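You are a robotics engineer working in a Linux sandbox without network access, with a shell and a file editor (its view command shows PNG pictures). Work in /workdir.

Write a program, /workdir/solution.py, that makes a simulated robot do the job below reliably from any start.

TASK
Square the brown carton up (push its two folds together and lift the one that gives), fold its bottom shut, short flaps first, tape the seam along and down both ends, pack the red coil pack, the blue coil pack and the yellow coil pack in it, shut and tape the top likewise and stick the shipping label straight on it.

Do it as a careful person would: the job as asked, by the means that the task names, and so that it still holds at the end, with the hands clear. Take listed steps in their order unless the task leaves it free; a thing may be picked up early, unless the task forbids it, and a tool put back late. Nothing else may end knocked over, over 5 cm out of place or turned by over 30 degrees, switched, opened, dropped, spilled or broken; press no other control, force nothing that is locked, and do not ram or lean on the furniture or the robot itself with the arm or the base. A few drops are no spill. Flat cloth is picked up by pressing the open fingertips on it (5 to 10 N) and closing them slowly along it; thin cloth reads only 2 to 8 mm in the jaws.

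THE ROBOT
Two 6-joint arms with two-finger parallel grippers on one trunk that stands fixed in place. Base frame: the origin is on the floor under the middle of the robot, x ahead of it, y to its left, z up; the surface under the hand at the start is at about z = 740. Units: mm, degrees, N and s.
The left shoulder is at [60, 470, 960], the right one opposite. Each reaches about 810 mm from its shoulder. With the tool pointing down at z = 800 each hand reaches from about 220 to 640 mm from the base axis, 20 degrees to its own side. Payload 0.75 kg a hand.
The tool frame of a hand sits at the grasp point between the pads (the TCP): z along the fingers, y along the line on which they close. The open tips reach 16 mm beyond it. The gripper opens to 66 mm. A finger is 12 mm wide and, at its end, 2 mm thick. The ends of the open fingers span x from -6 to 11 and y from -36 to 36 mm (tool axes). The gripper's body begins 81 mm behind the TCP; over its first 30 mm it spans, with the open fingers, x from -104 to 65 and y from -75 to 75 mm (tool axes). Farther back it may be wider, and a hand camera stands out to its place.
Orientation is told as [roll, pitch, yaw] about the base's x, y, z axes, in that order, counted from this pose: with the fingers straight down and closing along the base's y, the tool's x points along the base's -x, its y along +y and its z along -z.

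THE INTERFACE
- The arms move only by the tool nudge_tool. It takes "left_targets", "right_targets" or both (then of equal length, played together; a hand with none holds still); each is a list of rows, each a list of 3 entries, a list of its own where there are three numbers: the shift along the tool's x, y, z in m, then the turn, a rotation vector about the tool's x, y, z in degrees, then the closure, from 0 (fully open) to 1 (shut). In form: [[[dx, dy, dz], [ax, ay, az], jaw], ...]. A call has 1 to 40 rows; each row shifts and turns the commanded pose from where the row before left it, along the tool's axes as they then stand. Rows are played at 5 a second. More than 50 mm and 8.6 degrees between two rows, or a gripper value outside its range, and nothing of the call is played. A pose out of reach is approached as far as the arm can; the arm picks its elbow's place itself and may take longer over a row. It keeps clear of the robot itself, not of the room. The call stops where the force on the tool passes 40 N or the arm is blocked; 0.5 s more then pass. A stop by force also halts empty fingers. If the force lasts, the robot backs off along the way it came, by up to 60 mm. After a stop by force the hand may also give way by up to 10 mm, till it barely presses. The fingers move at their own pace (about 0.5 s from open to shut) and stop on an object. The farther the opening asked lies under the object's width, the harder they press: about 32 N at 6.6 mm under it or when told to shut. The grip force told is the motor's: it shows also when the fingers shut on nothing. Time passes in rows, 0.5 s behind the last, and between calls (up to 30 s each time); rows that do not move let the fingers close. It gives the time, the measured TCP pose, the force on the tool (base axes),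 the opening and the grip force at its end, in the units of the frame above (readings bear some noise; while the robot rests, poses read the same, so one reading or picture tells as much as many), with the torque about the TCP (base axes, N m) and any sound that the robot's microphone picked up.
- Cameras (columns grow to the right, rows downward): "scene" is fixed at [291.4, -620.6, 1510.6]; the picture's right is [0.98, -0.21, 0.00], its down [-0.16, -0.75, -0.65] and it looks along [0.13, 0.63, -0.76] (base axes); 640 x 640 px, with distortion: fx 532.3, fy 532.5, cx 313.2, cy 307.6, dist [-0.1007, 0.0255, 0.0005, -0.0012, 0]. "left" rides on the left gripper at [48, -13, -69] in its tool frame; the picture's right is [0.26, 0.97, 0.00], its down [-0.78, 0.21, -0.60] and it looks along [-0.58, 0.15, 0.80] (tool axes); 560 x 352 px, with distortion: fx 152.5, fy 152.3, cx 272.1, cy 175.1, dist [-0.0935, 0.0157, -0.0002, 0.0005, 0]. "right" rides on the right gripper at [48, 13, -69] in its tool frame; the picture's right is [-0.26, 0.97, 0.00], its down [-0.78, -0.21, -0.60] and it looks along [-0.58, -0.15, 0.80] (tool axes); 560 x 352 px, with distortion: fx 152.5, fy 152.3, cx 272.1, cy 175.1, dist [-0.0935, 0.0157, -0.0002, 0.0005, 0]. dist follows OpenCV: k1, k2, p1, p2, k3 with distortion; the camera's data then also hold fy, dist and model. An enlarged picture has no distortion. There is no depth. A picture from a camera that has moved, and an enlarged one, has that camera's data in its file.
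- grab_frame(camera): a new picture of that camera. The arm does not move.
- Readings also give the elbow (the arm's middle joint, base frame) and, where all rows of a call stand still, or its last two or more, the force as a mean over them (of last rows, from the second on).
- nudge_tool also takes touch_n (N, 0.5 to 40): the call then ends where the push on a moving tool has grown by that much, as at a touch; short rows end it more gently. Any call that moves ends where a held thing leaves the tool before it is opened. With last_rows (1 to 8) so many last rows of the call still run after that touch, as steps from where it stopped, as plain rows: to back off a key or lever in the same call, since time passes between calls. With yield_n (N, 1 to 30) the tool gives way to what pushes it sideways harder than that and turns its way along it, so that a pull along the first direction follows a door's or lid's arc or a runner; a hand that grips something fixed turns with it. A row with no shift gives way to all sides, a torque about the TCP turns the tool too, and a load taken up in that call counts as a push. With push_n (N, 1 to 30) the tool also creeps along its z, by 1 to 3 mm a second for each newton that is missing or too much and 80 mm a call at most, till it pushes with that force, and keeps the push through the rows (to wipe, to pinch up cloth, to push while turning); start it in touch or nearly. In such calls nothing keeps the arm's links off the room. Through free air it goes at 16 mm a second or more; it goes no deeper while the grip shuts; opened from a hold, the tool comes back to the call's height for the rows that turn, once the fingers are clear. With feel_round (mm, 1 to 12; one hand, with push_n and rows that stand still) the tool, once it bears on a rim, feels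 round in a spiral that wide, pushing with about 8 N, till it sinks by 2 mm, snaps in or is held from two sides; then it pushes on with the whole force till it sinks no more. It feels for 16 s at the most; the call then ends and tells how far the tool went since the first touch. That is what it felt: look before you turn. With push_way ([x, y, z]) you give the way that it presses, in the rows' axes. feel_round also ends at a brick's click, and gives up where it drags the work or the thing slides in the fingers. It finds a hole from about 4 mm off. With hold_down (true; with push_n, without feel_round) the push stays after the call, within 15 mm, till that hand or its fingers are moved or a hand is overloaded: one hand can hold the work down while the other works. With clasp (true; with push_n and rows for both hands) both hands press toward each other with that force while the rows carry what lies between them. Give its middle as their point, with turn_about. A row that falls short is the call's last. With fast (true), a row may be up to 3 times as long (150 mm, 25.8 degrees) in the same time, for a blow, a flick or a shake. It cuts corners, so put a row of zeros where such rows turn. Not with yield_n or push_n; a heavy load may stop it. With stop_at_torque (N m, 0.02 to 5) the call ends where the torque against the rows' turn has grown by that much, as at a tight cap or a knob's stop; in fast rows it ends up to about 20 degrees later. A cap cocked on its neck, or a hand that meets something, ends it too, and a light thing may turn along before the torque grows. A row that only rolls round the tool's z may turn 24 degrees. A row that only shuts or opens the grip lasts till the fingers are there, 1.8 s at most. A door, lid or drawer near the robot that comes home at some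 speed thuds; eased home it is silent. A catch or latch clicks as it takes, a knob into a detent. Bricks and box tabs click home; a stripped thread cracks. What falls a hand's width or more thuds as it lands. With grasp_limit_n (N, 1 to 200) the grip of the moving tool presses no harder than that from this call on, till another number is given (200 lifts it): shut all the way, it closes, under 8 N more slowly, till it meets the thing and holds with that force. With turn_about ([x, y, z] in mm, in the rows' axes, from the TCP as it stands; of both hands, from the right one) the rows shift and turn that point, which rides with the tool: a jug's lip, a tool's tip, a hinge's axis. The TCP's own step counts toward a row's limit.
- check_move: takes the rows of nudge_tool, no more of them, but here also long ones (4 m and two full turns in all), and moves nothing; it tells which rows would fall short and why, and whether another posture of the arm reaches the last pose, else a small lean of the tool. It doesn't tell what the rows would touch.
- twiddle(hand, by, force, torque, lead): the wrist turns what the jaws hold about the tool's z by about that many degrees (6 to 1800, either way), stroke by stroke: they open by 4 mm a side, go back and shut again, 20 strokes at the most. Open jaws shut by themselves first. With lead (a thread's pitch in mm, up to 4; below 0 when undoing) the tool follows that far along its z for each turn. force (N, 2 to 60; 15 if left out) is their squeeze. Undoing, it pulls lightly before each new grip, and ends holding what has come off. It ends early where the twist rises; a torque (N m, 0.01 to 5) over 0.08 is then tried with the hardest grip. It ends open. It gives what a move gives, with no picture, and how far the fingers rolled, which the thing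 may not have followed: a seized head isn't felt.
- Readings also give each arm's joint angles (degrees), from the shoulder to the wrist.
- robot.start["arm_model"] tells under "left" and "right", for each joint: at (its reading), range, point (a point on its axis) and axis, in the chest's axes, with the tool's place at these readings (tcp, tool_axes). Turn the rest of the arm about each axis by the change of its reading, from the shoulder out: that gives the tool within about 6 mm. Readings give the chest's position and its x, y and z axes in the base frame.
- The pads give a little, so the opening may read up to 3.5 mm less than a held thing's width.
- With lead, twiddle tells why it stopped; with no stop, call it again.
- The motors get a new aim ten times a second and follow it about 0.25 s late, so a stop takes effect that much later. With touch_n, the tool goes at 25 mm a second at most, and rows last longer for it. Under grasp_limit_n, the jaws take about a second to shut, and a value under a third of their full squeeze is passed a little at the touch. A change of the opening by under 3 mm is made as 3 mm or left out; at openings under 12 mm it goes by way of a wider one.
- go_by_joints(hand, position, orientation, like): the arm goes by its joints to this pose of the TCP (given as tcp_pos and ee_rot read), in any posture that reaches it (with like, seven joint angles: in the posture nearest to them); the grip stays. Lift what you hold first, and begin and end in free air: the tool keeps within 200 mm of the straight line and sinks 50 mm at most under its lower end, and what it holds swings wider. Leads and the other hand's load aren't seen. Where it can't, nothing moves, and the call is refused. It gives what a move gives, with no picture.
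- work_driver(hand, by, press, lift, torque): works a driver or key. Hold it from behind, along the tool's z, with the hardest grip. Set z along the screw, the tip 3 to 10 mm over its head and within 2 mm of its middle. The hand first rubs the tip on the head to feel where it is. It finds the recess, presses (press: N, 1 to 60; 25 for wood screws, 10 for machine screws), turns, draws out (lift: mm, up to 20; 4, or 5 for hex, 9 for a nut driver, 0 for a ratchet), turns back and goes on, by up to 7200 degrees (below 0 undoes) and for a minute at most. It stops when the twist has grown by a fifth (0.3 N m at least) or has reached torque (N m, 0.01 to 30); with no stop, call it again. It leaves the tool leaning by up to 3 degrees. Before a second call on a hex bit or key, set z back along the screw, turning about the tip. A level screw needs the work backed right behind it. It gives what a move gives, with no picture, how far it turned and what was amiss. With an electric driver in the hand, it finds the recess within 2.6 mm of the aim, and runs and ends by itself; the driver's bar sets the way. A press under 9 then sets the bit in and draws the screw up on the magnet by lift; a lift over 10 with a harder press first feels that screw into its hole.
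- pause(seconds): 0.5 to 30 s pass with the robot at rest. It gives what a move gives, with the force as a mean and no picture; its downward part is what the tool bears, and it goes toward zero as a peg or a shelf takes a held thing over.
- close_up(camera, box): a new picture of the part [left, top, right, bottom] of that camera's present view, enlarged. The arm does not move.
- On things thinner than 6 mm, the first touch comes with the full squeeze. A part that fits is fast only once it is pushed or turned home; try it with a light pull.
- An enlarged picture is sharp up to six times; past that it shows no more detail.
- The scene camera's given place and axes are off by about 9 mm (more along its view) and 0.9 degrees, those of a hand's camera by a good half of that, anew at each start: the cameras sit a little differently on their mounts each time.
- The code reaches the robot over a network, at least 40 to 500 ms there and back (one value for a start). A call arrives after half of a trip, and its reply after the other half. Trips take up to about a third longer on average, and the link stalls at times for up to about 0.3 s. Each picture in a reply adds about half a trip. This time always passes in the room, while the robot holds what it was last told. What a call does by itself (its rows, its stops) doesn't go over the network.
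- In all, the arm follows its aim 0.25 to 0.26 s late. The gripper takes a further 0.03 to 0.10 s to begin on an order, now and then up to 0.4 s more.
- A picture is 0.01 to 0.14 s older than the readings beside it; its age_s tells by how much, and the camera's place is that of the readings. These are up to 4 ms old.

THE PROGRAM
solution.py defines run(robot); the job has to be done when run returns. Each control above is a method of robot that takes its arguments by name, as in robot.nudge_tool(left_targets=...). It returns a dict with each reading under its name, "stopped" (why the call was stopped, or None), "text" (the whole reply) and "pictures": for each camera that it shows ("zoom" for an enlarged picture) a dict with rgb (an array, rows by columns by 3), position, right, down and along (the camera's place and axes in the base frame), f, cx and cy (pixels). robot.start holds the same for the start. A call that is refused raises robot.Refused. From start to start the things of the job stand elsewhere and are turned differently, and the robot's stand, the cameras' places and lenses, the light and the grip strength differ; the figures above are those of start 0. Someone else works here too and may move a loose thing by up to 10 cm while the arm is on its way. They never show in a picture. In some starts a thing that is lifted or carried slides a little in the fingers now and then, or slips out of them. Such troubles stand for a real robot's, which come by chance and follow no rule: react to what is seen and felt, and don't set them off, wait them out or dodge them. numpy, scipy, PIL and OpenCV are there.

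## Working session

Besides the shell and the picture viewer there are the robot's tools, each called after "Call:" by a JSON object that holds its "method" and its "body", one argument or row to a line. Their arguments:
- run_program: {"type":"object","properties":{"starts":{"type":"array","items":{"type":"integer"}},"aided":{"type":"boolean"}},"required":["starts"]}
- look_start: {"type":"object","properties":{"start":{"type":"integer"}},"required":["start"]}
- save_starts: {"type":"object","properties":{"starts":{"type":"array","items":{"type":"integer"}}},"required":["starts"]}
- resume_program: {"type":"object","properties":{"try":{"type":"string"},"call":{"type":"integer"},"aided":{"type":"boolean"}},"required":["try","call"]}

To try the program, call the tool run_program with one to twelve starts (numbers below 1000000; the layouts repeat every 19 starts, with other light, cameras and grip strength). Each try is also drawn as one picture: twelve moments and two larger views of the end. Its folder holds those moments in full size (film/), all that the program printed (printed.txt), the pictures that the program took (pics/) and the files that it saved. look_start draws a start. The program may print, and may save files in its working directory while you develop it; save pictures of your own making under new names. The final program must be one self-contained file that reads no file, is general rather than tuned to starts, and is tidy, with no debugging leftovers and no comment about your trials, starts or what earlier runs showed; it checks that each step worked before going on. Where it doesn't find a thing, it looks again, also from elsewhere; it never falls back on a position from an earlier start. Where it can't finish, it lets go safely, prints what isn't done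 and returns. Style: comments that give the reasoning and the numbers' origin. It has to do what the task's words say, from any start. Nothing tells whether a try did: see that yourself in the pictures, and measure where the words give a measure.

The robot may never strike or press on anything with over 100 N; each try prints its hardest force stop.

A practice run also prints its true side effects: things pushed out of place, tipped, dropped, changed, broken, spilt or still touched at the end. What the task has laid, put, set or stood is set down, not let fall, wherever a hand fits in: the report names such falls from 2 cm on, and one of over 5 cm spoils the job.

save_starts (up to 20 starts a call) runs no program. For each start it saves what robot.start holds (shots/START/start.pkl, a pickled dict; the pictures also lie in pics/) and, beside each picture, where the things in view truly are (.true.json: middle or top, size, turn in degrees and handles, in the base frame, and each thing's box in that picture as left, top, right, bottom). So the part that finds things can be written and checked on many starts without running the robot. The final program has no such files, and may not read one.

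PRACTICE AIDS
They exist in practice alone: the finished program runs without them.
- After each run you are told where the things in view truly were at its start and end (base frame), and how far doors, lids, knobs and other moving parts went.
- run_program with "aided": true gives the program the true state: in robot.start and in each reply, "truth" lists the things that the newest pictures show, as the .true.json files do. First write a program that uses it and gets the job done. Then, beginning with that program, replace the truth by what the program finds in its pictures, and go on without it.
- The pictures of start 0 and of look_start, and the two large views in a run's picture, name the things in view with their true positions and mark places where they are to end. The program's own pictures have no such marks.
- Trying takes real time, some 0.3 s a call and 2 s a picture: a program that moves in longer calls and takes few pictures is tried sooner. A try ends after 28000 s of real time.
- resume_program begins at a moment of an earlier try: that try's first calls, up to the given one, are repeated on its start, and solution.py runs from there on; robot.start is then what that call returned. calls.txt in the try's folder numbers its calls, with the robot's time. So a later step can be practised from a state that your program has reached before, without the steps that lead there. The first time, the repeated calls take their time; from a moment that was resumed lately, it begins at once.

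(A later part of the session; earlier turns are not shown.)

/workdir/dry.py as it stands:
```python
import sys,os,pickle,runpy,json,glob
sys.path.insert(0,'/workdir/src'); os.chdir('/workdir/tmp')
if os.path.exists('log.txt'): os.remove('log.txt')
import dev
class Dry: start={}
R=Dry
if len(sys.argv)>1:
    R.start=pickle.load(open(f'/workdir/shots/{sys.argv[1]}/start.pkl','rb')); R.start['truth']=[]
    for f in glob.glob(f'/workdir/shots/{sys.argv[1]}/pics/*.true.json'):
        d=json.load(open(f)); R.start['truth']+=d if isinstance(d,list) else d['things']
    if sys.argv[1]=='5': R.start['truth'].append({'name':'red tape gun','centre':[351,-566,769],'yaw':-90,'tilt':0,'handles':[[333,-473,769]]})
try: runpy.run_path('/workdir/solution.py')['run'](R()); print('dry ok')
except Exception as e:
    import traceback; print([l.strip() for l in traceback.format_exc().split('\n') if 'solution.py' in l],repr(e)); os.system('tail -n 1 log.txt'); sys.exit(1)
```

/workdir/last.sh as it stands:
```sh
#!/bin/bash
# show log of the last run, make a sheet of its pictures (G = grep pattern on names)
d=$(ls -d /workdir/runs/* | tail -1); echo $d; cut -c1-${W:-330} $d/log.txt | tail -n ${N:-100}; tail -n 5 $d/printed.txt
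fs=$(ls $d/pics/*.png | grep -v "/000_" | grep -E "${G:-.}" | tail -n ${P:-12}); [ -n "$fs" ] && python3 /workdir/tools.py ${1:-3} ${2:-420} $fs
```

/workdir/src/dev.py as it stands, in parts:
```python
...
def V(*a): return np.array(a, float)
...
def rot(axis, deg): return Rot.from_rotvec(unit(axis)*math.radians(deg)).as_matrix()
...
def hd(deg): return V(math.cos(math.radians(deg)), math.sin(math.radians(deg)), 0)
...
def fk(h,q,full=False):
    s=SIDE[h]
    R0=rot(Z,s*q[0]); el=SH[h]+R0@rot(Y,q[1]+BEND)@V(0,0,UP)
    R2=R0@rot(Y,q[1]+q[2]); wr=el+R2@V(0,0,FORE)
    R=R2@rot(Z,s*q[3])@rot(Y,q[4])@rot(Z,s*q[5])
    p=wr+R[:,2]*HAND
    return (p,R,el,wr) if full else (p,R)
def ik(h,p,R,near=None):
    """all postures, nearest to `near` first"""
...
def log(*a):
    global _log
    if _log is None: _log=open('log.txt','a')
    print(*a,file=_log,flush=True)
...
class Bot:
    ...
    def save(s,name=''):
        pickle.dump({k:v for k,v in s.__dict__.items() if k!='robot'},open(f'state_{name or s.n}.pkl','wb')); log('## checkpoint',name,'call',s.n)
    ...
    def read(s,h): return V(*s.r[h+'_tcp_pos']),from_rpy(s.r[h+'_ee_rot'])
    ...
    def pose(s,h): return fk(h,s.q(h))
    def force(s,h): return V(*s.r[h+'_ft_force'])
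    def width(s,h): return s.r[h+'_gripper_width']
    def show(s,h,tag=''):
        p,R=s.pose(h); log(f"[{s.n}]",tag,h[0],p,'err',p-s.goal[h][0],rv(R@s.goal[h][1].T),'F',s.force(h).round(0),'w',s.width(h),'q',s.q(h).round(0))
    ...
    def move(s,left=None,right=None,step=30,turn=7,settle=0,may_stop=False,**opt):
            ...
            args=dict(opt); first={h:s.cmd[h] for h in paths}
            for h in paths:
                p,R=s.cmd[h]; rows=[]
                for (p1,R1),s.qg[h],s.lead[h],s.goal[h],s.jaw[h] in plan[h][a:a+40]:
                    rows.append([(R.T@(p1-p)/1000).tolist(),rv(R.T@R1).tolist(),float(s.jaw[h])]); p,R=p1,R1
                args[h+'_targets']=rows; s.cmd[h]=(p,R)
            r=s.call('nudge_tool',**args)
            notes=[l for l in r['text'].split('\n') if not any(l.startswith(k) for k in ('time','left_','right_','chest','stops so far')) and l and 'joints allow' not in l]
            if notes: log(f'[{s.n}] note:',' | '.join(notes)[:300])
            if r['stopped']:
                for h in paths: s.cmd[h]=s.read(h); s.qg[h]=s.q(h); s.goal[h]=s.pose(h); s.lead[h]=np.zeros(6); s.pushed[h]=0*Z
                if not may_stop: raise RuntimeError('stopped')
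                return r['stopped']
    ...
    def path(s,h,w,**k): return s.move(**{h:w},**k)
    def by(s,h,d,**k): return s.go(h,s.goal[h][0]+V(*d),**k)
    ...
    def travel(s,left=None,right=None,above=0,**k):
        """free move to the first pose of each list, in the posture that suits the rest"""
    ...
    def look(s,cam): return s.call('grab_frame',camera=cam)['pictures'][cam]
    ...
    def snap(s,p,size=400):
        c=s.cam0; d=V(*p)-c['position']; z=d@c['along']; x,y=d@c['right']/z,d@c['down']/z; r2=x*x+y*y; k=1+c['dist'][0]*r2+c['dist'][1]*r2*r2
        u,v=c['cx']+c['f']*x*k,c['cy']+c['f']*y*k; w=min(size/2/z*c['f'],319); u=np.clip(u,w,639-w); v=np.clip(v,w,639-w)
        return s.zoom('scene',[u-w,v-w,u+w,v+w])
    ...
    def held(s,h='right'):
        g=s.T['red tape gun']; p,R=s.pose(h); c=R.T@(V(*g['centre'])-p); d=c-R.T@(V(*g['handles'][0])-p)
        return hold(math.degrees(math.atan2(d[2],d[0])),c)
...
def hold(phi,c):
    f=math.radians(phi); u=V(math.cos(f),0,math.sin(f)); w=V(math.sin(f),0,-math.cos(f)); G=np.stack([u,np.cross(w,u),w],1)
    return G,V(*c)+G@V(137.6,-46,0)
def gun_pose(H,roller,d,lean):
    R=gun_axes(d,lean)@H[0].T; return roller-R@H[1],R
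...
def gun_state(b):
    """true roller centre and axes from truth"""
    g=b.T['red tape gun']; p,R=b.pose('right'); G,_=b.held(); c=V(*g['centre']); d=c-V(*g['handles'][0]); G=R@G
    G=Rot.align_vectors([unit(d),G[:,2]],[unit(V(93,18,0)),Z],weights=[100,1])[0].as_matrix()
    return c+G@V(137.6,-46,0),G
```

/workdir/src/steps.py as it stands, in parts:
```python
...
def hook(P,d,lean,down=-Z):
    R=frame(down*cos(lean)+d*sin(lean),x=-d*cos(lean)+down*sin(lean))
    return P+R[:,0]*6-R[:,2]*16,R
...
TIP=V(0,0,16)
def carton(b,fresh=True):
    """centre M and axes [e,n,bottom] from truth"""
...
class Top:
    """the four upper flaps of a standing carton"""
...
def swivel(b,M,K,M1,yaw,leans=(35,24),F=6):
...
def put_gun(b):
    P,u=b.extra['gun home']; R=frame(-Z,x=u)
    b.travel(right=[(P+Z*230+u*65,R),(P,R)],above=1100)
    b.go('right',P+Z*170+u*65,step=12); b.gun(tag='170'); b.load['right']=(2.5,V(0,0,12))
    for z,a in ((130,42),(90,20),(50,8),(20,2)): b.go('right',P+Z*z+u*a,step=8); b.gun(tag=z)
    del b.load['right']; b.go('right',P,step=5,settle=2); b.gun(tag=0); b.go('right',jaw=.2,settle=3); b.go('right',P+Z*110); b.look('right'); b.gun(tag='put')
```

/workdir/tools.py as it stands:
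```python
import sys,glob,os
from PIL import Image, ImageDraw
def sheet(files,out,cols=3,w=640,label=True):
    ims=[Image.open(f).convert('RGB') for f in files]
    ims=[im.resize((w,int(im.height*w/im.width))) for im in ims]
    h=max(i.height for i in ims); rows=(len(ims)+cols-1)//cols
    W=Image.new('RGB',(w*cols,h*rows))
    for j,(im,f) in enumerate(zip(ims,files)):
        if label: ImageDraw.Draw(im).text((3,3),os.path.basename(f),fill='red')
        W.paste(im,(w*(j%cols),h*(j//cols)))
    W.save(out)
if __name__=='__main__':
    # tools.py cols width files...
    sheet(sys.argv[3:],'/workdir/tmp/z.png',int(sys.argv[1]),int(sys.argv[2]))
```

Call:
{"method": "resume_program", "body": {
  "try": "042_start5",
  "call": 86,
  "aided": true
}}

```text
start 5: the program ran to its end; ended at 357 s after 44 calls; force stops 0; side effects: order carton back bottom is still touched; order carton front bottom is still touched; order gun is still touched; picture: runs/054_start5/film.png
truly, at the start (base frame, mm): brown carton middle [412.0, -144.0, 742.0], turned -83.0 degrees; red coil pack middle [423.0, 302.0, 766.0], turned -88.0 degrees; brown carton inside top [368.0, -150.0, 819.0], turned -83.0 degrees; blue coil pack middle [425.0, 214.0, 766.0], turned -90.0 degrees; yellow coil pack middle [426.0, 126.0, 766.0], turned -87.0 degrees; shipping label middle [619.0, -307.0, 815.0], turned -84.0 degrees; grey pack tray middle [425.0, 214.0, 747.0], turned -89.0 degrees; brown carton front bottom flap middle [324.0, -156.0, 742.0], turned to 0.0 degrees (shut 90.0, open 0.0); brown carton left bottom flap middle [324.0, -121.0, 749.0], turned to 0.0 degrees (shut 90.0, open 0.0); brown carton left wall middle [408.0, -110.0, 749.0], turned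 to 2.0 degrees (shut 90.0, open 0.0); brown carton back bottom flap middle [344.0, -305.0, 751.0], turned to 0.2 degrees (shut 90.0, open 0.0); brown carton back wall middle [432.0, -293.0, 751.0], turned to 178.0 degrees (shut 90.0, open 0.0); blue work shirt middle [625.0, 288.0, 784.0], its own corners (two of the hem, then the upper outer ends) [[533.0, 280.0, 743.0], [636.0, 306.0, 742.0], [545.0, 164.0, 752.0], [558.0, 347.0, 741.0]], the middle of its top edge [734.0, 257.0, 745.0], 12% lying open; brown carton right wall middle [436.0, -328.0, 744.0], turned to 2.0 degrees (shut 90.0, open 0.0); brown carton left top flap middle [492.0, -99.0, 749.0], turned to 0.0 degrees (shut 90.0, open 0.0); brown carton front top flap middle [501.0, -133.0, 742.0], turned to 0.0 degrees (shut 90.0, open 0.0)
truly, at the end (base frame, mm): brown carton middle [339.0, -232.0, 866.0], turned -33.0 degrees; red coil pack middle [423.0, 302.0, 766.0], turned -88.0 degrees; brown carton inside top [381.0, -168.0, 911.0], turned -33.0 degrees; blue coil pack middle [425.0, 214.0, 766.0], turned -90.0 degrees; yellow coil pack middle [426.0, 126.0, 766.0], turned -87.0 degrees; shipping label middle [619.0, -307.0, 815.0], turned -84.0 degrees; brown carton left bottom flap middle [320.0, -127.0, 913.0], turned to 90.0 degrees (shut 90.0, open 0.0); brown carton front bottom flap middle [360.0, -200.0, 917.0], turned to 90.3 degrees (shut 90.0, open 0.0); brown carton back bottom flap middle [403.0, -136.0, 917.0], turned to 90.3 degrees (shut 90.0, open 0.0); brown carton left wall middle [288.0, -106.0, 866.0], turned to 89.6 degrees (shut 90.0, open 0.0); red tape gun middle [525.0, -266.0, 1051.0], turned 15.0 degrees; brown carton back wall middle [424.0, -104.0, 866.0],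 turned to 90.4 degrees (shut 90.0, open 0.0); brown carton right bottom flap middle [443.0, -208.0, 913.0], turned to 90.0 degrees (shut 90.0, open 0.0); brown carton left top flap middle [288.0, -106.0, 781.0], turned to -0.0 degrees (shut 90.0, open 0.0); brown carton front top flap middle [339.0, -232.0, 778.0], turned to -0.4 degrees (shut 90.0, open 0.0); brown carton right wall middle [475.0, -229.0, 866.0], turned to 89.6 degrees (shut 90.0, open 0.0)
truly, parts that move: brown carton front bottom flap turns from 90 (shut) to 0 (open) degrees: 0 at the start, 0 to 90.3 on the way, 90.3 at the end; brown carton left bottom flap turns from 90 (shut) to 0 (open) degrees: 0 at the start, 0 to 90 on the way, 90 at the end; brown carton left wall turns from 90 (shut) to 0 (open) degrees: 2 at the start, 2 to 89.6 on the way, 89.6 at the end; brown carton back bottom flap turns from 90 (shut) to 0 (open) degrees: 0.2 at the start, 0.2 to 90.3 on the way, 90.3 at the end; brown carton back wall turns from 90 (shut) to 0 (open) degrees: 178 at the start, 90.4 to 178 on the way, 90.4 at the end; brown carton right wall turns from 90 (shut) to 0 (open) degrees: 2 at the start, 2 to 89.6 on the way, 89.6 at the end; brown carton left top flap turns from 90 (shut) to 0 (open) degrees: 0 at the start, 0 to 0 on the way, -0 at the end; brown carton front top flap turns from 90 (shut) to 0 (open) degrees: 0 at the start, -0.4 to 1.1 on the way, -0.4 at the end
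```

```bash
cd /workdir && G='zoom|right' W=200 ./last.sh 3 560
```

```text
/workdir/runs/054_start5
resumed /workdir/runs/042_start5/state_shut.pkl 86
carton [ 380.4 -169.2  866.1] e [ 83. -55.  -0.] bottom [  0.   0. 100.] 5 res 0.5
[97] 5 carton [339.0, -232.0, 866.0] -33.0 90 wall 90 bottom LRFB [89, 89, 84, 85] top LRFB [0, 0, 0, 0]
[98] flat carton [339.0, -232.0, 866.0] -33.0 90 wall 90 bottom LRFB [90, 90, 90, 90] top LRFB [0, 0, 0, 0]
[98]  l [ 322.4 -137.5  935.1] err [ 4.5 -1.7 -4.2] [-0.4 -0.3  0.5] F [ 0. -0. 25.] w 65.5 q [ 74.  40.  66. -45.  36.  61.]
## checkpoint held call 98
[104] grip gun [ 348. -566.  769.] -88.0 0 in tool [ 75.1 -17.8   5.5] phi -1 yaw -1 w 21.8 F [0. 0. 7.] err [-3.3  2.9 -1.3]
[105] 60 gun [ 346. -576.  809.] -90.0 16 in tool [ 74.5 -15.3  26.6] phi 16 yaw 1 w 21.8 F [ -0.   1. -13.] err [-2.3  2.1 -0.3]
[106] 170 gun [ 346. -594.  880.] -90.0 51 in tool [ 53.5 -15.7  64.4] phi 50 yaw 0 w 21.6 F [  2.   0. -12.] err [-2.9  2.4 -1.7]
[107] 250 gun [ 346. -616.  962.] -89.0 52 in tool [ 52.6 -14.9  65.5] phi 52 yaw 1 w 21.6 F [  2.   1. -12.] err [-2.8 -0.4  1.1]
[108] tilt gun [ 348. -620.  966.] -88.0 53 in tool [ 29.9 -15.8  79.9] phi 72 yaw 0 w 21.6 F [ 9. -2. -2.] err [-2.1 -0.8  3.7]
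[109] back gun [ 347. -592.  948.] -88.0 73 in tool [ 29.4 -15.2  78.5] phi 72 yaw 1 w 21.6 F [-10.   4. -11.] err [-2.1  0.3 -0.3]
[113] -140 -35 0 F 0 0 roller [-140.8    0.   -28.4] read [-141.4    0.8  -30.2] cmd [-144.    5.  -11.] lean 0 roll -1 w 21.6 carton [-0.  2. -0.] -33.0
## checkpoint ready call 113
[115] -128 -35 0 F 0 0 roller [-129.3    1.5  -28.4] read [-130.2   -0.9  -29.6] cmd [-132.    6.  -11.] lean 0 roll -1 w 21.6 carton [-0.  2. -0.] -33.0
[117] -128 -35 0 F 2 0 roller [-128.4   -1.1  -27.4] read [-129.6   -0.8  -29.2] cmd [-123.    8.  -12.] lean 0 roll -1 w 21.6 carton [-0.  2. -0.] -33.0
[119] -128 -35 0 F 4 0 roller [-128.8    1.3  -28.2] read [-123.9    0.4  -28.6] cmd [-114.   10.  -12.] lean -1 roll -1 w 21.8 carton [-0.  2. -0.] -33.0
[121] -128 -35 0 F 6 0 roller [-128.8    1.6  -30.8] read [-118.4    1.7  -30. ] cmd [-105.   12.  -13.] lean -1 roll -1 w 22.1 carton [-0.  2. -0.] -33.0
[123] -128 -35 0 F 8 0 roller [-129.5    3.9  -32.8] read [-110.6    3.9  -30.4] cmd [-96.  14. -13.] lean -3 roll -1 w 22.6 carton [-0.  2. -0.] -33.0
[124] note: heard: rip
[125] -128 -35 0 F 10 0 roller [-129.1    5.7  -32.2] read [-107.     4.3  -29.9] cmd [-88.  15. -13.] lean -3 roll -1 w 22.6 carton [-0.  2. -0.] -33.0
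[126] note: heard: rip
[127] -128 -12 0 F 10 0 roller [-128.4    2.   -10.1] read [-106.8    3.8   -7.6] cmd [-88.  14.  -2.] lean -3 roll 0 w 22.6 carton [-0.  2. -0.] -33.0
[129] -128 -12 0 F 0 0 roller [-129.2   -0.2   -8.1] read [-125.5   -0.2   -6.8] cmd [-130.    4.   -2.] lean -1 roll 0 w 21.8 carton [-0.  2. -0.] -33.0
```

View /workdir/tmp/z.png

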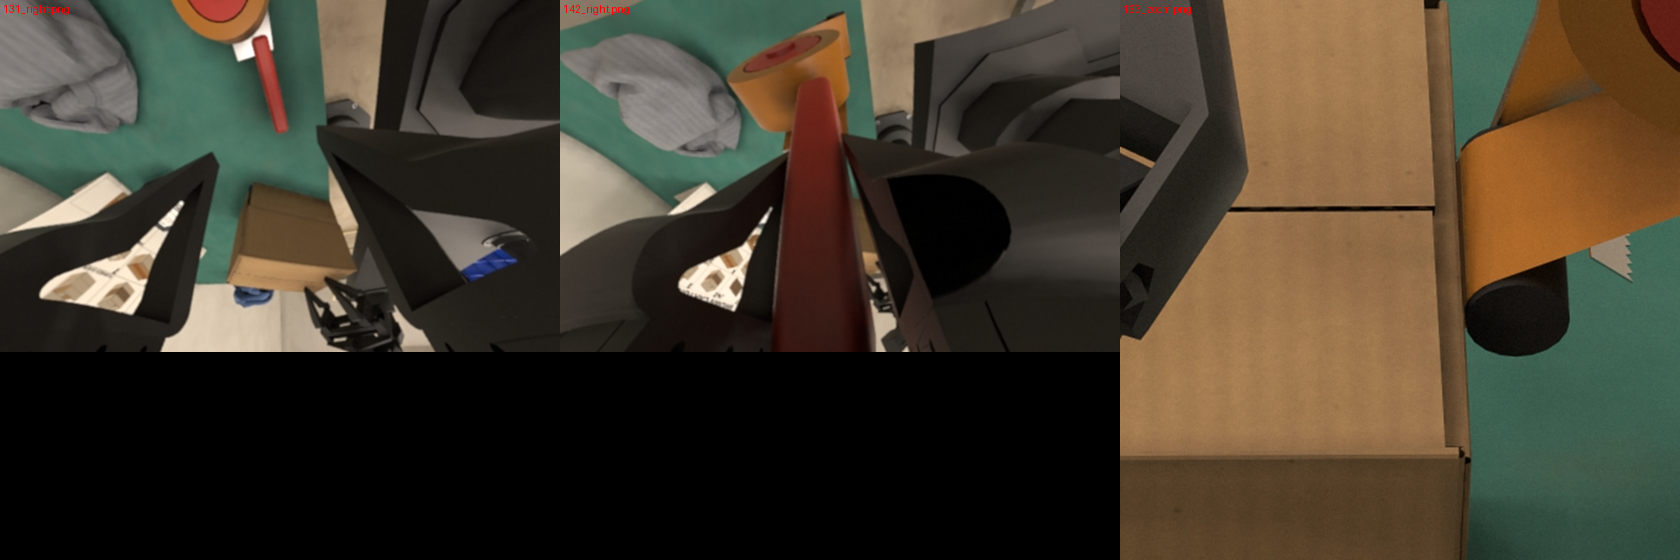

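```bash
cd /workdir
cat > solution.py <<'E'
import sys; sys.path.insert(0,'/workdir/src')
from steps import *
def run(robot):
    b=Bot(robot,'/workdir/runs/054_start5/state_ready.pkl'); M,K=b.extra['pose']
    t=Top(M,K); e,f,O=t.e,t.f,t.O+4*Z
    H=b.held(); d=-e; G=lambda s,z,lean: gun_pose(H,O+d*s+Z*z,d,lean)
    def st(tag):
        b.look('scene'); r,A=gun_state(b); r=r-O; c=V(*b.T['brown carton']['centre'])+f*77-M; p,R=b.pose('right'); x=p+R@H[1]-O; p,R=fk('right',ik('right',*b.cmd['right'],b.qg['right'])[0]+b.off['right']); y=p+R@H[1]-O
        log(f'[{b.n}]',tag,'roller',V(r@d,r@f,r[2]),'read',V(x@d,x@f,x[2]),'cmd',V(y@d,y@f,y[2]).round(),'lean',round(math.degrees(math.atan2(A[:,0]@d,-A[2,0]))),'roll',round(math.degrees(math.asin(A[2,2]))),'w',b.width('right'),'carton',V(c@d,c@f,c[2]).round(),b.T['brown carton']['yaw'],b.force('right').round())
    def go(s,z,l,Fd,Fz,**k):
        b.push['right']=(d*Fd-Z*Fz,H[1]); b.go('right',*G(s,z,l),step=4,**k); st(f'{s} {z} {l} F {Fd} {Fz}')
    go(-128,-35,3,0,0); go(-128,-35,3,12,0,settle=4); go(-128,-35,3,15,0,settle=4); go(-128,-15,3,13,0); go(-128,-15,0,2,0,settle=4); go(-128,5,0,1,0,settle=1); go(-114,14,-8,1,0,settle=1); go(-100,14,-12,1,8,settle=4)
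    go(-45,14,-22,1,8)
    del b.push['left']; b.by('left',Z*15,step=5); b.by('left',Z*25+f*40+d*20)
    L=lambda z: hook(O-e*40+f*55+Z*z,hd(-85),58)+(1,)
    b.go('left',*L(40)); b.go('left',*L(0),step=8); b.push['left']=(-Z*7,TIP); b.go('left',settle=3); b.show('left')
    go(25,14,-32,1,9); go(100,14,-45,1,10); b.save('corner'); go(110,14,-62,1,1,settle=1); go(128,5,-62,0,0,settle=1); go(128,-8,-62,0,0,settle=1)
    for F in (4,8,12,15): go(128,-8,-62,-F,0,settle=3)
    go(128,-30,-62,-15,0)
    b.snap(O+d*114,200); b.save('down')
    for l in (-50,-44,-38,-32): go(128,-35,l,-8,0,turn=2,settle=1)
    b.snap(O+d*114,200); go(165,-35,-40,0,0); b.snap(O,350)
E
python3 dry.py
```

```text
dry ok
```

Call:
{"method": "resume_program", "body": {
  "try": "054_start5",
  "call": 113,
  "aided": true
}}

```text
start 5: the program ran to its end; ended at 419 s after 56 calls; force stops 0; side effects: order carton back bottom is still touched; order gun is still touched; picture: runs/055_start5/film.png
truly, at the start (base frame, mm): brown carton middle [412.0, -144.0, 742.0], turned -83.0 degrees; red coil pack middle [423.0, 302.0, 766.0], turned -88.0 degrees; brown carton inside top [368.0, -150.0, 819.0], turned -83.0 degrees; blue coil pack middle [425.0, 214.0, 766.0], turned -90.0 degrees; yellow coil pack middle [426.0, 126.0, 766.0], turned -87.0 degrees; shipping label middle [619.0, -307.0, 815.0], turned -84.0 degrees; grey pack tray middle [425.0, 214.0, 747.0], turned -89.0 degrees; brown carton front bottom flap middle [324.0, -156.0, 742.0], turned to 0.0 degrees (shut 90.0, open 0.0); brown carton left bottom flap middle [324.0, -121.0, 749.0], turned to 0.0 degrees (shut 90.0, open 0.0); brown carton left wall middle [408.0, -110.0, 749.0], turned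 to 2.0 degrees (shut 90.0, open 0.0); brown carton back bottom flap middle [344.0, -305.0, 751.0], turned to 0.2 degrees (shut 90.0, open 0.0); brown carton back wall middle [432.0, -293.0, 751.0], turned to 178.0 degrees (shut 90.0, open 0.0); blue work shirt middle [625.0, 288.0, 784.0], its own corners (two of the hem, then the upper outer ends) [[533.0, 280.0, 743.0], [636.0, 306.0, 742.0], [545.0, 164.0, 752.0], [558.0, 347.0, 741.0]], the middle of its top edge [734.0, 257.0, 745.0], 12% lying open; brown carton right wall middle [436.0, -328.0, 744.0], turned to 2.0 degrees (shut 90.0, open 0.0); brown carton left top flap middle [492.0, -99.0, 749.0], turned to 0.0 degrees (shut 90.0, open 0.0); brown carton front top flap middle [501.0, -133.0, 742.0], turned to 0.0 degrees (shut 90.0, open 0.0)
truly, at the end (base frame, mm): brown carton middle [266.0, -170.0, 866.0], turned -35.0 degrees; red coil pack middle [423.0, 302.0, 766.0], turned -88.0 degrees; brown carton inside top [311.0, -108.0, 911.0], turned -35.0 degrees; blue coil pack middle [425.0, 214.0, 766.0], turned -90.0 degrees; yellow coil pack middle [426.0, 126.0, 766.0], turned -87.0 degrees; shipping label middle [619.0, -307.0, 815.0], turned -84.0 degrees; brown carton back bottom flap middle [334.0, -77.0, 917.0], turned to 90.3 degrees (shut 90.0, open 0.0); brown carton right bottom flap middle [372.0, -150.0, 913.0], turned to 90.0 degrees (shut 90.0, open 0.0); brown carton back wall middle [356.0, -46.0, 866.0], turned to 90.4 degrees (shut 90.0, open 0.0); brown carton front bottom flap middle [289.0, -139.0, 917.0], turned to 90.3 degrees (shut 90.0, open 0.0); brown carton right wall middle [403.0, -173.0, 866.0], turned to 89.6 degrees (shut 90.0, open 0.0); red tape gun middle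 [222.0, -58.0, 1056.0], turned -29.0 degrees; brown carton left bottom flap middle [251.0, -65.0, 913.0], turned to 90.0 degrees (shut 90.0, open 0.0); brown carton right top flap middle [402.0, -173.0, 781.0], turned to 0.0 degrees (shut 90.0, open 0.0); brown carton left wall middle [220.0, -43.0, 866.0], turned to 89.6 degrees (shut 90.0, open 0.0); brown carton front top flap middle [266.0, -171.0, 778.0], turned to -1.6 degrees (shut 90.0, open 0.0)
truly, parts that move: brown carton front bottom flap turns from 90 (shut) to 0 (open) degrees: 0 at the start, 0 to 90.3 on the way, 90.3 at the end; brown carton left bottom flap turns from 90 (shut) to 0 (open) degrees: 0 at the start, 0 to 90 on the way, 90 at the end; brown carton left wall turns from 90 (shut) to 0 (open) degrees: 2 at the start, 2 to 89.6 on the way, 89.6 at the end; brown carton back bottom flap turns from 90 (shut) to 0 (open) degrees: 0.2 at the start, 0.2 to 90.3 on the way, 90.3 at the end; brown carton back wall turns from 90 (shut) to 0 (open) degrees: 178 at the start, 90.4 to 178 on the way, 90.4 at the end; brown carton right wall turns from 90 (shut) to 0 (open) degrees: 2 at the start, 2 to 89.6 on the way, 89.6 at the end; brown carton left top flap turns from 90 (shut) to 0 (open) degrees: 0 at the start, 0 to 0 on the way, -0 at the end; brown carton front top flap turns from 90 (shut) to 0 (open) degrees: 0 at the start, -1.6 to 1.1 on the way, -1.6 at the end
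```

```bash
cd /workdir && G='zoom|right' W=200 ./last.sh 3 460
```

```text
/workdir/runs/055_start5
resumed /workdir/runs/054_start5/state_ready.pkl 113
[115] -128 -35 3 F 0 0 roller [-128.1    1.9  -24.8] read [-130.9    0.2  -25.3] cmd [-129.    5.  -24.] lean 3 roll -2 w 21.6 carton [-0.  2. -0.] -33.0 [-15.  -5. -13.]
[116] note: heard: rip
[117] -128 -35 3 F 12 0 roller [-128.3    8.4  -30.6] read [-107.7    5.8  -25.7] cmd [-79.  16. -24.] lean 0 roll -2 w 22.9 carton [-0.  2. -0.] -33.0 [ 1. -6. -4.]
[119] -128 -35 3 F 15 0 roller [-128.3    6.6  -32.9] read [-105.3    5.1  -27.3] cmd [-66.  18. -23.] lean 0 roll -2 w 23.4 carton [1. 3. 1.] -33.0 [ 2. -9. -7.]
[120] note: heard: rip
[121] -128 -15 3 F 13 0 roller [-127.5    5.6  -15. ] read [-104.     3.9   -8.8] cmd [-76.  16.  -3.] lean 0 roll -1 w 23.4 carton [2. 2. 2.] -33.0 [-14. -12. -19.]
[123] -128 -15 0 F 2 0 roller [-129.7    4.8  -14.2] read [-118.8    2.3  -10.6] cmd [-122.    7.    8.] lean -2 roll -1 w 22.1 carton [ 1.  1. -0.] -33.0 [15.  6.  0.]
[125] -128 5 0 F 1 0 roller [-125.5    2.     9.8] read [-122.7    0.9   13. ] cmd [-125.    5.   15.] lean -1 roll -1 w 21.6 carton [ 1.  1. -0.] -33.0 [-21.  -8. -20.]
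[127] -114 14 -8 F 1 0 roller [-113.5    1.5   17.2] read [-111.3   -0.6   19.3] cmd [-113.    5.   37.] lean -8 roll -1 w 21.6 carton [ 1.  1. -0.] -33.0 [20. 11. 10.]
[128] note: heard: rip
[129] -100 14 -12 F 1 8 roller [-126.    -8.1   -8. ] read [-105.8  -11.    -7.5] cmd [-95.  -2.   7.] lean -17 roll 2 w 22.6 carton [ 1.  1. -0.] -33.0 [16.  7.  4.]
[131] -45 14 -22 F 1 8 roller [-110.1   -7.6   12.6] read [-77.6 -14.5   4. ] cmd [-37.  -3.   7.] lean -33 roll 2 w 26.8 carton [11.  0.  8.] -33.0 [21.  4.  3.]
[136]  l [381.  -86.9 934.2] err [ 5.2 -2.3  9.7] [-1.1 -0.6  0.5] F [-1.  0. 29.] w 0.0 q [ 52.  35.  81.  73.  29. -90.]
[137] note: heard: rip
[138] 25 14 -32 F 1 9 roller [-6.   0.3 14.9] read [17.7 -5.3  9. ] cmd [35. -4. -6.] lean -40 roll 1 w 22.9 carton [94. 10. -0.] -35.0 [ -1. -11.   1.]
[139] note: heard: rip, rip, rip, rip, rip
[140] 100 14 -45 F 1 10 roller [76.3  0.7 15.2] read [99.7 -5.4  3.7] cmd [111.  -6.  -9.] lean -53 roll 1 w 22.9 carton [94. 10. -0.] -35.0 [  2. -16.   0.]
## checkpoint corner call 140
[142] 110 14 -62 F 1 1 roller [104.5   3.3  14.7] read [111.7  -0.1  17.3] cmd [110.   3.  21.] lean -63 roll -1 w 21.6 carton [95. 11. -0.] -35.0 [  4. -18.  -7.]
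[144] 128 5 -62 F 0 0 roller [116.    5.4  14. ] read [123.8   1.3  17.2] cmd [126.   3.  15.] lean -63 roll -1 w 21.6 carton [95. 11. -0.] -35.0 [  5. -19.  -4.]
[145] note: heard: rip
[146] 128 -8 -62 F 0 0 roller [112.1   6.4  15.5] read [124.5   2.1   9.7] cmd [126.   3.  -2.] lean -66 roll -1 w 21.8 carton [95. 11. -0.] -35.0 [-2.  4.  7.]
[147] note: heard: rip
[148] 128 -8 -62 F -4 0 roller [107.3   4.4  13.7] read [120.4   0.9   7.9] cmd [119.   3.   2.] lean -67 roll -1 w 22.1 carton [95. 11. -0.] -35.0 [-3.  6.  5.]
[150] 128 -8 -62 F -8 0 roller [102.9   5.1  12.7] read [114.9  -0.5   7.7] cmd [111.   2.   6.] lean -67 roll -1 w 22.1 carton [95. 11. -0.] -35.0 [ 2. -8. -0.]
[152] 128 -8 -62 F -12 0 roller [98.1  4.8 14.8] read [109.4   1.   10.6] cmd [104.   1.  10.] lean -68 roll -1 w 21.8 carton [95. 11. -0.] -35.0 [-1.  1.  2.]
[154] 128 -8 -62 F -15 0 roller [95.9  2.9 14.7] read [105.4   1.5  12.8] cmd [99.  1. 13.] lean -67 roll 0 w 21.8 carton [95. 11. -0.] -35.0 [ 0.  1. -0.]
[155] note: heard: rip
[156] 128 -30 -62 F -15 0 roller [85.   2.3 13.1] read [99.1 -1.1  1.1] cmd [ 98.   1. -10.] lean -72 roll 0 w 22.4 carton [95. 11. -0.] -35.0 [-1.  4.  7.]
## checkpoint down call 157
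[159] 128 -35 -50 F -8 0 roller [79.4  8.  13.5] read [98.8  3.9 -0.1] cmd [104.   5.  -8.] lean -61 roll -1 w 22.9 carton [94. 12. -0.] -35.0 [-5. 18. 10.]
[160] note: heard: rip
[161] 128 -35 -44 F -8 0 roller [72.1  8.6 14.9] read [93.5  6.5  2.5] cmd [100.   5.  -8.] lean -56 roll -1 w 22.9 carton [95. 12. -0.] -35.0 [-4. 14. 11.]
[163] 128 -35 -38 F -8 0 roller [67.5  9.8 14.3] read [89.7  7.1  4.9] cmd [97.  6. -8.] lean -50 roll -2 w 22.9 carton [95. 12. -0.] -35.0 [-3. 14. 12.]
[165] 128 -35 -32 F -8 0 roller [62.6 11.4 15.3] read [85.1  8.8  7.5] cmd [94.  6. -8.] lean -44 roll -3 w 22.9 carton [95. 12. -0.] -35.0 [-2.  9. 14.]
[167] note: heard: rip, rip, rip
[168] 165 -35 -40 F 0 0 roller [112.1  14.4  15.1] read [142.7   8.2  -4.3] cmd [161.   5. -25.] lean -53 roll -2 w 26.8 carton [95. 13. -0.] -35.0 [  3. -15.   6.]
```

View /workdir/tmp/z.png

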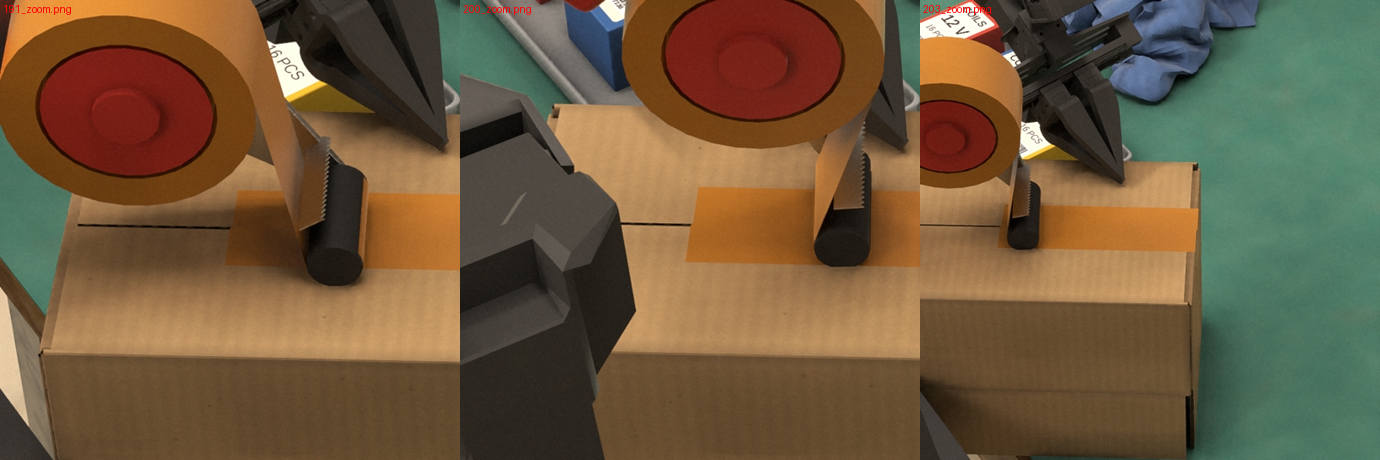

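```bash
cd /workdir
cat >> src/steps.py <<'E'
class Gun:
    def __init__(s,b,M,K):
        t=Top(M,K); s.b=b; s.M=M; s.d,s.f,s.O=-t.e,t.f,t.O+4*Z; s.A=np.stack([s.d,s.f,Z],1); s.dry=type(b.robot).__name__=='Dry'
        s.H0=hold(72,(29,-15.4,79)) if s.dry else b.held(); s.w0=b.width('right'); s.bias=np.zeros(3); s.sign=1; s.delta=0
        b.load['right']=(4.5,s.H0[1]+s.H0[0]@V(-112,51,0))
    def H(s,delta):
        G,r=s.H0; T=rot(G[:,2],delta); g=V(2,0,10); return T@G,g+T@(r-g)
    def pose(s,a,z,lean,delta=0): return gun_pose(s.H(delta),s.O+s.A@(V(a,0,z)+s.bias),s.d,lean)
    def where(s):
        s.delta=s.sign*min(6,max(0,s.b.width('right')-s.w0)*4.8); p,R=s.b.pose('right'); return s.A.T@(p+R@s.H(s.delta)[1]-s.O)
    def go(s,a,z,lean,Fd,Fz,delta=0,trim=(),**k):
        b=s.b; b.push['right']=(s.d*Fd-Z*Fz,s.H0[1]); b.heard=[]; k.setdefault('step',4); b.go('right',*s.pose(a,z,lean,delta),**k); x=s.where()
        for i in trim: s.bias[i]+=(V(a,0,z)-x)[i]*.7*(not s.dry)
        b.look('scene'); r,A=gun_state(b); r=s.A.T@(r-s.O); c=s.A.T@(V(*b.T['brown carton']['centre'])+s.f*77-s.M)
        log(f'[{b.n}]',a,z,lean,'F',Fd,Fz,'true',r,'est',x,'delta',round(s.delta,1),'bias',s.bias.round(),'lean',round(math.degrees(math.atan2(A[:,0]@s.d,-A[2,0]))),'carton',c.round(),b.heard)
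        return b.heard
def tape(b,M,K):
    g=Gun(b,M,K); O,d,f=g.O,g.d,g.f
    g.go(-134,-50,3,0,0,trim=(1,2)); g.sign=1
    for F in (3,5,7,9):
        if g.go(-128,-50,3,F,0,6,trim=(1,2),settle=3): break
    g.go(-128,-30,3,F+1,0,6,trim=(1,)); g.go(-128,-10,3,F+1,0,6,trim=(1,))
    g.go(-130,-10,0,0,0,0,settle=3); g.go(-126,14,-3,0,0,trim=(1,)); g.go(-106,17,-8,0,0,trim=(0,1))
    g.sign=-1; g.go(-101,14,-8,0,2,settle=1); g.go(-96,14,-9,0,6,settle=2); g.go(-50,14,-18,0,7,-2,trim=(1,))
    del b.push['left']; b.by('left',Z*15,step=5); b.by('left',Z*25+f*40+d*20)
    L=lambda z: hook(O+d*40+f*55+Z*z,hd(-85),58)+(1,)
    b.go('left',*L(40)); b.go('left',*L(0),step=8); b.push['left']=(-Z*7,TIP); b.go('left',settle=3); b.show('left')
    g.go(25,14,-30,0,7,-5,trim=(0,1)); g.go(85,14,-40,0,7,-6,trim=(0,1)); g.go(103,14,-42,0,7,-6,trim=(1,)); b.save('corner')
    g.go(103,16,-55,0,0,0); g.sign=1; g.go(126,14,-62,0,0); g.go(134,-8,-62,0,0,trim=(0,1,2))
    for F in (0,2,4,6,8,10,12):
        if g.go(128,-8,-62,-F,0,g.delta,trim=(1,2),settle=2): break
    for z in (-30,-50): g.go(128,z,-62,-F-2,0,6,trim=(1,))
    b.snap(O+d*114,200); b.save('down')
    for l in (-48,-42,-36,-30):
        if g.go(128,-50,l,-F,0,6,turn=2,settle=1): break
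    g.go(165,-40,-40,0,0); b.snap(O,350); del b.push['right'],b.push['left']
    b.by('left',Z*80+Y*40); b.go('right',*g.pose(160,60,-40),step=15); b.go('right',*g.pose(0,80,-20))
E
python3 - <<'P'
s=open('/workdir/src/dev.py').read()
s=s.replace("""            if notes: log(""","""            s.heard=getattr(s,'heard',[])+[w.strip() for l in notes if l.startswith('heard:') for w in l[6:].split(',')]; notes=[l for l in notes if not l.startswith('heard: rip')]
            if notes: log(""")
open('/workdir/src/dev.py','w').write(s)
P
cat > solution.py <<'E'
import sys; sys.path.insert(0,'/workdir/src')
from steps import *
def run(robot):
    b=Bot(robot,'/workdir/runs/054_start5/state_ready.pkl'); M,K=b.extra['pose']
    tape(b,M,K); put_gun(b); t=Top(M,K); b.travel(left=[hook(t.O-t.e*150-Z*30,t.e,30)+(0,)],above=980); b.look('left')
    b.by('left',Z*100); swivel(b,M,K,M,-88,(35,10)); M,K=carton(b); b.by('right',V(0,-150,30)); b.snap(M,350); b.save('taped')
E
python3 dry.py
```

```text
dry ok
```

Call:
{"method": "resume_program", "body": {
  "try": "054_start5",
  "call": 113,
  "aided": true
}}

```text
start 5: the program ran to its end; ended at 482 s after 93 calls; force stops 0; side effects: none; picture: runs/056_start5/film.png
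truly, at the start (base frame, mm): brown carton middle [412.0, -144.0, 742.0], turned -83.0 degrees; red coil pack middle [423.0, 302.0, 766.0], turned -88.0 degrees; brown carton inside top [368.0, -150.0, 819.0], turned -83.0 degrees; blue coil pack middle [425.0, 214.0, 766.0], turned -90.0 degrees; yellow coil pack middle [426.0, 126.0, 766.0], turned -87.0 degrees; shipping label middle [619.0, -307.0, 815.0], turned -84.0 degrees; grey pack tray middle [425.0, 214.0, 747.0], turned -89.0 degrees; brown carton front bottom flap middle [324.0, -156.0, 742.0], turned to 0.0 degrees (shut 90.0, open 0.0); brown carton left bottom flap middle [324.0, -121.0, 749.0], turned to 0.0 degrees (shut 90.0, open 0.0); brown carton left wall middle [408.0, -110.0, 749.0], turned to 2.0 degrees (shut 90.0, open 0.0); brown carton back bottom flap middle [344.0, -305.0, 751.0], turned to 0.2 degrees (shut 90.0, open 0.0); brown carton back wall middle [432.0, -293.0, 751.0], turned to 178.0 degrees (shut 90.0, open 0.0); blue work shirt middle [625.0, 288.0, 784.0], its own corners (two of the hem, then the upper outer ends) [[533.0, 280.0, 743.0], [636.0, 306.0, 742.0], [545.0, 164.0, 752.0], [558.0, 347.0, 741.0]], the middle of its top edge [734.0, 257.0, 745.0], 12% lying open; brown carton right wall middle [436.0, -328.0, 744.0], turned to 2.0 degrees (shut 90.0, open 0.0); brown carton left top flap middle [492.0, -99.0, 749.0], turned to 0.0 degrees (shut 90.0, open 0.0); brown carton front top flap middle [501.0, -133.0, 742.0], turned to 0.0 degrees (shut 90.0, open 0.0)
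truly, at the end (base frame, mm): brown carton middle [305.0, -174.0, 866.0], turned -88.0 degrees; red coil pack middle [423.0, 302.0, 766.0], turned -88.0 degrees; brown carton inside top [382.0, -171.0, 911.0], turned -88.0 degrees; blue coil pack middle [425.0, 214.0, 766.0], turned -90.0 degrees; yellow coil pack middle [426.0, 126.0, 766.0], turned -87.0 degrees; shipping label middle [619.0, -307.0, 815.0], turned -84.0 degrees; brown carton left bottom flap middle [379.0, -98.0, 913.0], turned to 89.9 degrees (shut 90.0, open 0.0); brown carton left wall middle [378.0, -60.0, 866.0], turned to 89.6 degrees (shut 90.0, open 0.0); brown carton front bottom flap middle [343.0, -172.0, 917.0], turned to 89.9 degrees (shut 90.0, open 0.0); brown carton back bottom flap middle [421.0, -170.0, 917.0], turned to 90.2 degrees (shut 90.0, open 0.0); brown carton left top flap middle [378.0, -60.0, 782.0], turned to -0.0 degrees (shut 90.0, open 0.0); brown carton back wall middle [459.0, -169.0, 866.0], turned to 90.4 degrees (shut 90.0, open 0.0); brown carton right wall middle [387.0, -283.0, 866.0], turned to 89.6 degrees (shut 90.0, open 0.0); brown carton right bottom flap middle [385.0, -245.0, 913.0], turned to 89.9 degrees (shut 90.0, open 0.0); brown carton front top flap middle [305.0, -174.0, 778.0], turned to -0.7 degrees (shut 90.0, open 0.0); red tape gun middle [344.0, -563.0, 769.0], turned -90.0 degrees
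truly, parts that move: brown carton front bottom flap turns from 90 (shut) to 0 (open) degrees: 0 at the start, 0 to 90.3 on the way, 89.9 at the end; brown carton left bottom flap turns from 90 (shut) to 0 (open) degrees: 0 at the start, 0 to 90 on the way, 89.9 at the end; brown carton left wall turns from 90 (shut) to 0 (open) degrees: 2 at the start, 2 to 89.6 on the way, 89.6 at the end; brown carton back bottom flap turns from 90 (shut) to 0 (open) degrees: 0.2 at the start, 0.2 to 90.3 on the way, 90.2 at the end; brown carton back wall turns from 90 (shut) to 0 (open) degrees: 178 at the start, 90.4 to 178 on the way, 90.4 at the end; brown carton right wall turns from 90 (shut) to 0 (open) degrees: 2 at the start, 2 to 89.6 on the way, 89.6 at the end; brown carton left top flap turns from 90 (shut) to 0 (open) degrees: 0 at the start, 0 to 0 on the way, -0 at the end; brown carton front top flap turns from 90 (shut) to 0 (open) degrees: 0 at the start, -0.8 to 0 on the way, -0.7 at the end
```

```bash
cd /workdir && G='zoom|left' W=200 ./last.sh 4 420
```

```text
/workdir/runs/056_start5
resumed /workdir/runs/054_start5/state_ready.pkl 113
[115] -134 -50 3 F 0 0 true [-132.8    3.2  -40.9] est [-133.8    2.   -40.6] delta 0.0 bias [ 0. -1. -7.] lean 3 carton [-0.  2. -0.] []
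[117] -128 -50 3 F 3 0 true [-127.9    1.3  -50.8] est [-126.2   -1.2  -48.7] delta 4.8 bias [ 0. -1. -8.] lean 3 carton [-0.  2. -0.] ['rip']
[119] -128 -30 3 F 4 0 true [-128.7    0.5  -31.9] est [-126.2   -2.3  -30.5] delta 4.8 bias [ 0.  1. -8.] lean 3 carton [-0.  2. -0.] ['rip']
[121] -128 -10 3 F 4 0 true [-129.4   -0.6  -13.2] est [-125.8   -1.3  -10.9] delta 4.8 bias [ 0.  2. -8.] lean 3 carton [-0.  2. -0.] ['rip']
[123] -130 -10 0 F 0 0 true [-132.4    4.5  -14.2] est [-130.5    1.6  -12.1] delta 0.0 bias [ 0.  2. -8.] lean -1 carton [-0.  2. -0.] []
[125] -126 14 -3 F 0 0 true [-129.3    2.7    9.6] est [-126.1    0.2   11.6] delta 0.0 bias [ 0.  2. -8.] lean -4 carton [-0.  2. -0.] []
[127] -106 17 -8 F 0 0 true [-108.7    6.    14.1] est [-106.7    1.8   16.1] delta 0.0 bias [ 0.  1. -8.] lean -8 carton [-0.  2. -0.] []
[129] -101 14 -8 F 0 2 true [-105.8    2.2   14.9] est [-104.1    0.7   16.4] delta -0.0 bias [ 0.  1. -8.] lean -9 carton [-0.  2. -0.] ['rip']
[131] -96 14 -9 F 0 6 true [-102.8    1.7   14.3] est [-101.1    0.    16.1] delta -0.0 bias [ 0.  1. -8.] lean -10 carton [-0.  2. -0.] []
[133] -50 14 -18 F 0 7 true [-81.6  -0.8  13.9] est [-46.6  -3.    7.1] delta -4.8 bias [ 0.  3. -8.] lean -26 carton [-0.  2. -0.] ['rip']
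[138]  l [382.  -86.5 934.1] err [ 6.2 -1.9  9.6] [-1.2 -0.3  1. ] F [ 2. -2. 28.] w 0.0 q [ 52.  35.  81.  74.  28. -90.]
[140] 25 14 -30 F 0 7 true [-8.6  0.1 15.2] est [26.3 -3.4 -2.7] delta -4.8 bias [-0.  5. -8.] lean -41 carton [-0.  2. -0.] ['rip', 'rip', 'rip', 'rip']
[142] 85 14 -40 F 0 7 true [60.8  4.1 14.4] est [78.1  0.2  1.1] delta -2.4 bias [ 4.  5. -8.] lean -49 carton [-0.  2. -0.] []
[144] 103 14 -42 F 0 7 true [86.5  3.8 14.3] est [102.4   0.    2.5] delta -2.4 bias [ 4.  5. -8.] lean -51 carton [-0.  2. -0.] []
## checkpoint corner call 144
[145] note: heard: snap
[146] 103 16 -55 F 0 0 true [104.   10.3  15.1] est [104.7   6.9  16.8] delta -0.0 bias [ 4.  5. -8.] lean -55 carton [-0.  2. -0.] ['snap']
[148] 126 14 -62 F 0 0 true [128.3   8.4  10.7] est [128.8   4.9  12.2] delta 0.0 bias [ 4.  5. -8.] lean -62 carton [-0.  2. -0.] []
[150] 134 -8 -62 F 0 0 true [137.7   8.5 -11.3] est [138.4   5.1  -9.5] delta 0.0 bias [ 1.  1. -6.] lean -62 carton [-0.  2. -0.] []
[152] 128 -8 -62 F 0 0 true [127.6   6.1 -13.1] est [128.7   3.1 -11.4] delta 0.0 bias [ 1. -1. -4.] lean -63 carton [-0.  2. -0.] []
[154] 128 -8 -62 F -2 0 true [128.    2.4 -13.3] est [125.4  -0.5  -6.4] delta 1.0 bias [ 1. -0. -5.] lean -62 carton [-0.  2. -0.] []
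[156] 128 -8 -62 F -4 0 true [128.2   3.4 -16.6] est [126.9   1.  -12. ] delta 0.0 bias [ 1. -1. -2.] lean -61 carton [-0.  2. -0.] []
[158] 128 -8 -62 F -6 0 true [127.8   3.9 -15.7] est [116.4  -0.8   4.7] delta 2.4 bias [  1.  -1. -11.] lean -60 carton [-0.  2. -0.] []
[160] 128 -8 -62 F -8 0 true [127.8   7.5 -30. ] est [115.9   0.3 -10.2] delta 2.4 bias [  1.  -1. -10.] lean -59 carton [-0.  2. -0.] []
[162] 128 -8 -62 F -10 0 true [128.4   4.9 -30.1] est [112.4  -0.1  -4.7] delta 3.8 bias [  1.  -1. -12.] lean -58 carton [-0.  2. -0.] []
[164] 128 -8 -62 F -12 0 true [126.7   4.4 -33. ] est [110.1  -1.4  -6.6] delta 3.8 bias [  1.   0. -13.] lean -57 carton [-0.  2. -0.] []
[166] 128 -30 -62 F -14 0 true [127.1   6.6 -60.9] est [105.4   0.1 -27.3] delta 4.8 bias [  1.   0. -13.] lean -55 carton [-0.  2. -0.] []
[168] 128 -50 -62 F -14 0 true [126.3   7.3 -81.9] est [105.3   1.  -49.8] delta 4.8 bias [  1.  -1. -13.] lean -55 carton [-0.  2. -0.] []
## checkpoint down call 169
[171] 128 -50 -48 F -12 0 true [131.7   8.1 -75.8] est [101.7   2.  -48.9] delta 4.8 bias [  1.  -1. -13.] lean -41 carton [-0.  2. -0.] []
[173] 128 -50 -42 F -12 0 true [137.  10. -72.] est [105.3   2.9 -48.5] delta 4.8 bias [  1.  -1. -13.] lean -35 carton [-0.  2. -0.] []
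[175] 128 -50 -36 F -12 0 true [145.2  10.8 -68.1] est [108.5   5.4 -47.1] delta 4.8 bias [  1.  -1. -13.] lean -28 carton [-0.  2. -0.] []
[177] 128 -50 -30 F -12 0 true [150.6  10.9 -61.8] est [106.8   6.9 -43.2] delta 6 bias [  1.  -1. -13.] lean -21 carton [ 1.  3. -0.] []
[179] 165 -40 -40 F 0 0 true [181.6   5.1 -62.5] est [149.8   0.8 -38.8] delta 4.8 bias [  1.  -1. -13.] lean -35 carton [ 1.  3. -0.] []
[185] 170 gun [ 351. -604.  882.] -89.0 60 in tool [ 46.2 -14.3  71.9] phi 59 yaw 1 w 22.1 F [ 3.  2. 14.] err [1.6 0.6 6.9]
[186] 130 gun [ 348. -592.  857.] -92.0 41 in tool [ 61.8 -13.5  51.3] phi 40 yaw 2 w 21.8 F [3. 3. 9.] err [1.2 4.8 2.3]
[187] 90 gun [ 347. -580.  831.] -91.0 26 in tool [ 70.1 -14.4  36.3] phi 26 yaw 1 w 21.8 F [1. 1. 6.] err [0.3 3.7 1.4]
[188] 50 gun [ 346. -571.  804.] -91.0 14 in tool [ 73.5 -15.2  21.6] phi 13 yaw 1 w 21.8 F [2. 1. 6.] err [-1.7  4.2  0. ]
[189] 20 gun [ 346. -566.  785.] -91.0 6 in tool [ 73.6 -14.8  12.1] phi 6 yaw 1 w 21.8 F [3. 1. 5.] err [-1.1  3.5  1.3]
[190] 0 gun [ 344. -563.  770.] -90.0 1 in tool [ 73.4 -14.8   4.8] phi -1 yaw 1 w 21.6 F [2. 1. 6.] err [-3.7  4.4 -1.2]
[193] put gun [ 344. -563.  769.] -90.0 0 in tool [ 74.6 -14.7 115.6] phi -1 yaw 1 w 52.8 F [ 0.  1. -8.] err [-3.4  3.5 -1. ]
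carton [ 382.2 -171.4  866.1] e [   4. -100.   -0.] bottom [  0.  -0. 100.] 5 res 0.6
## checkpoint taped call 206
```

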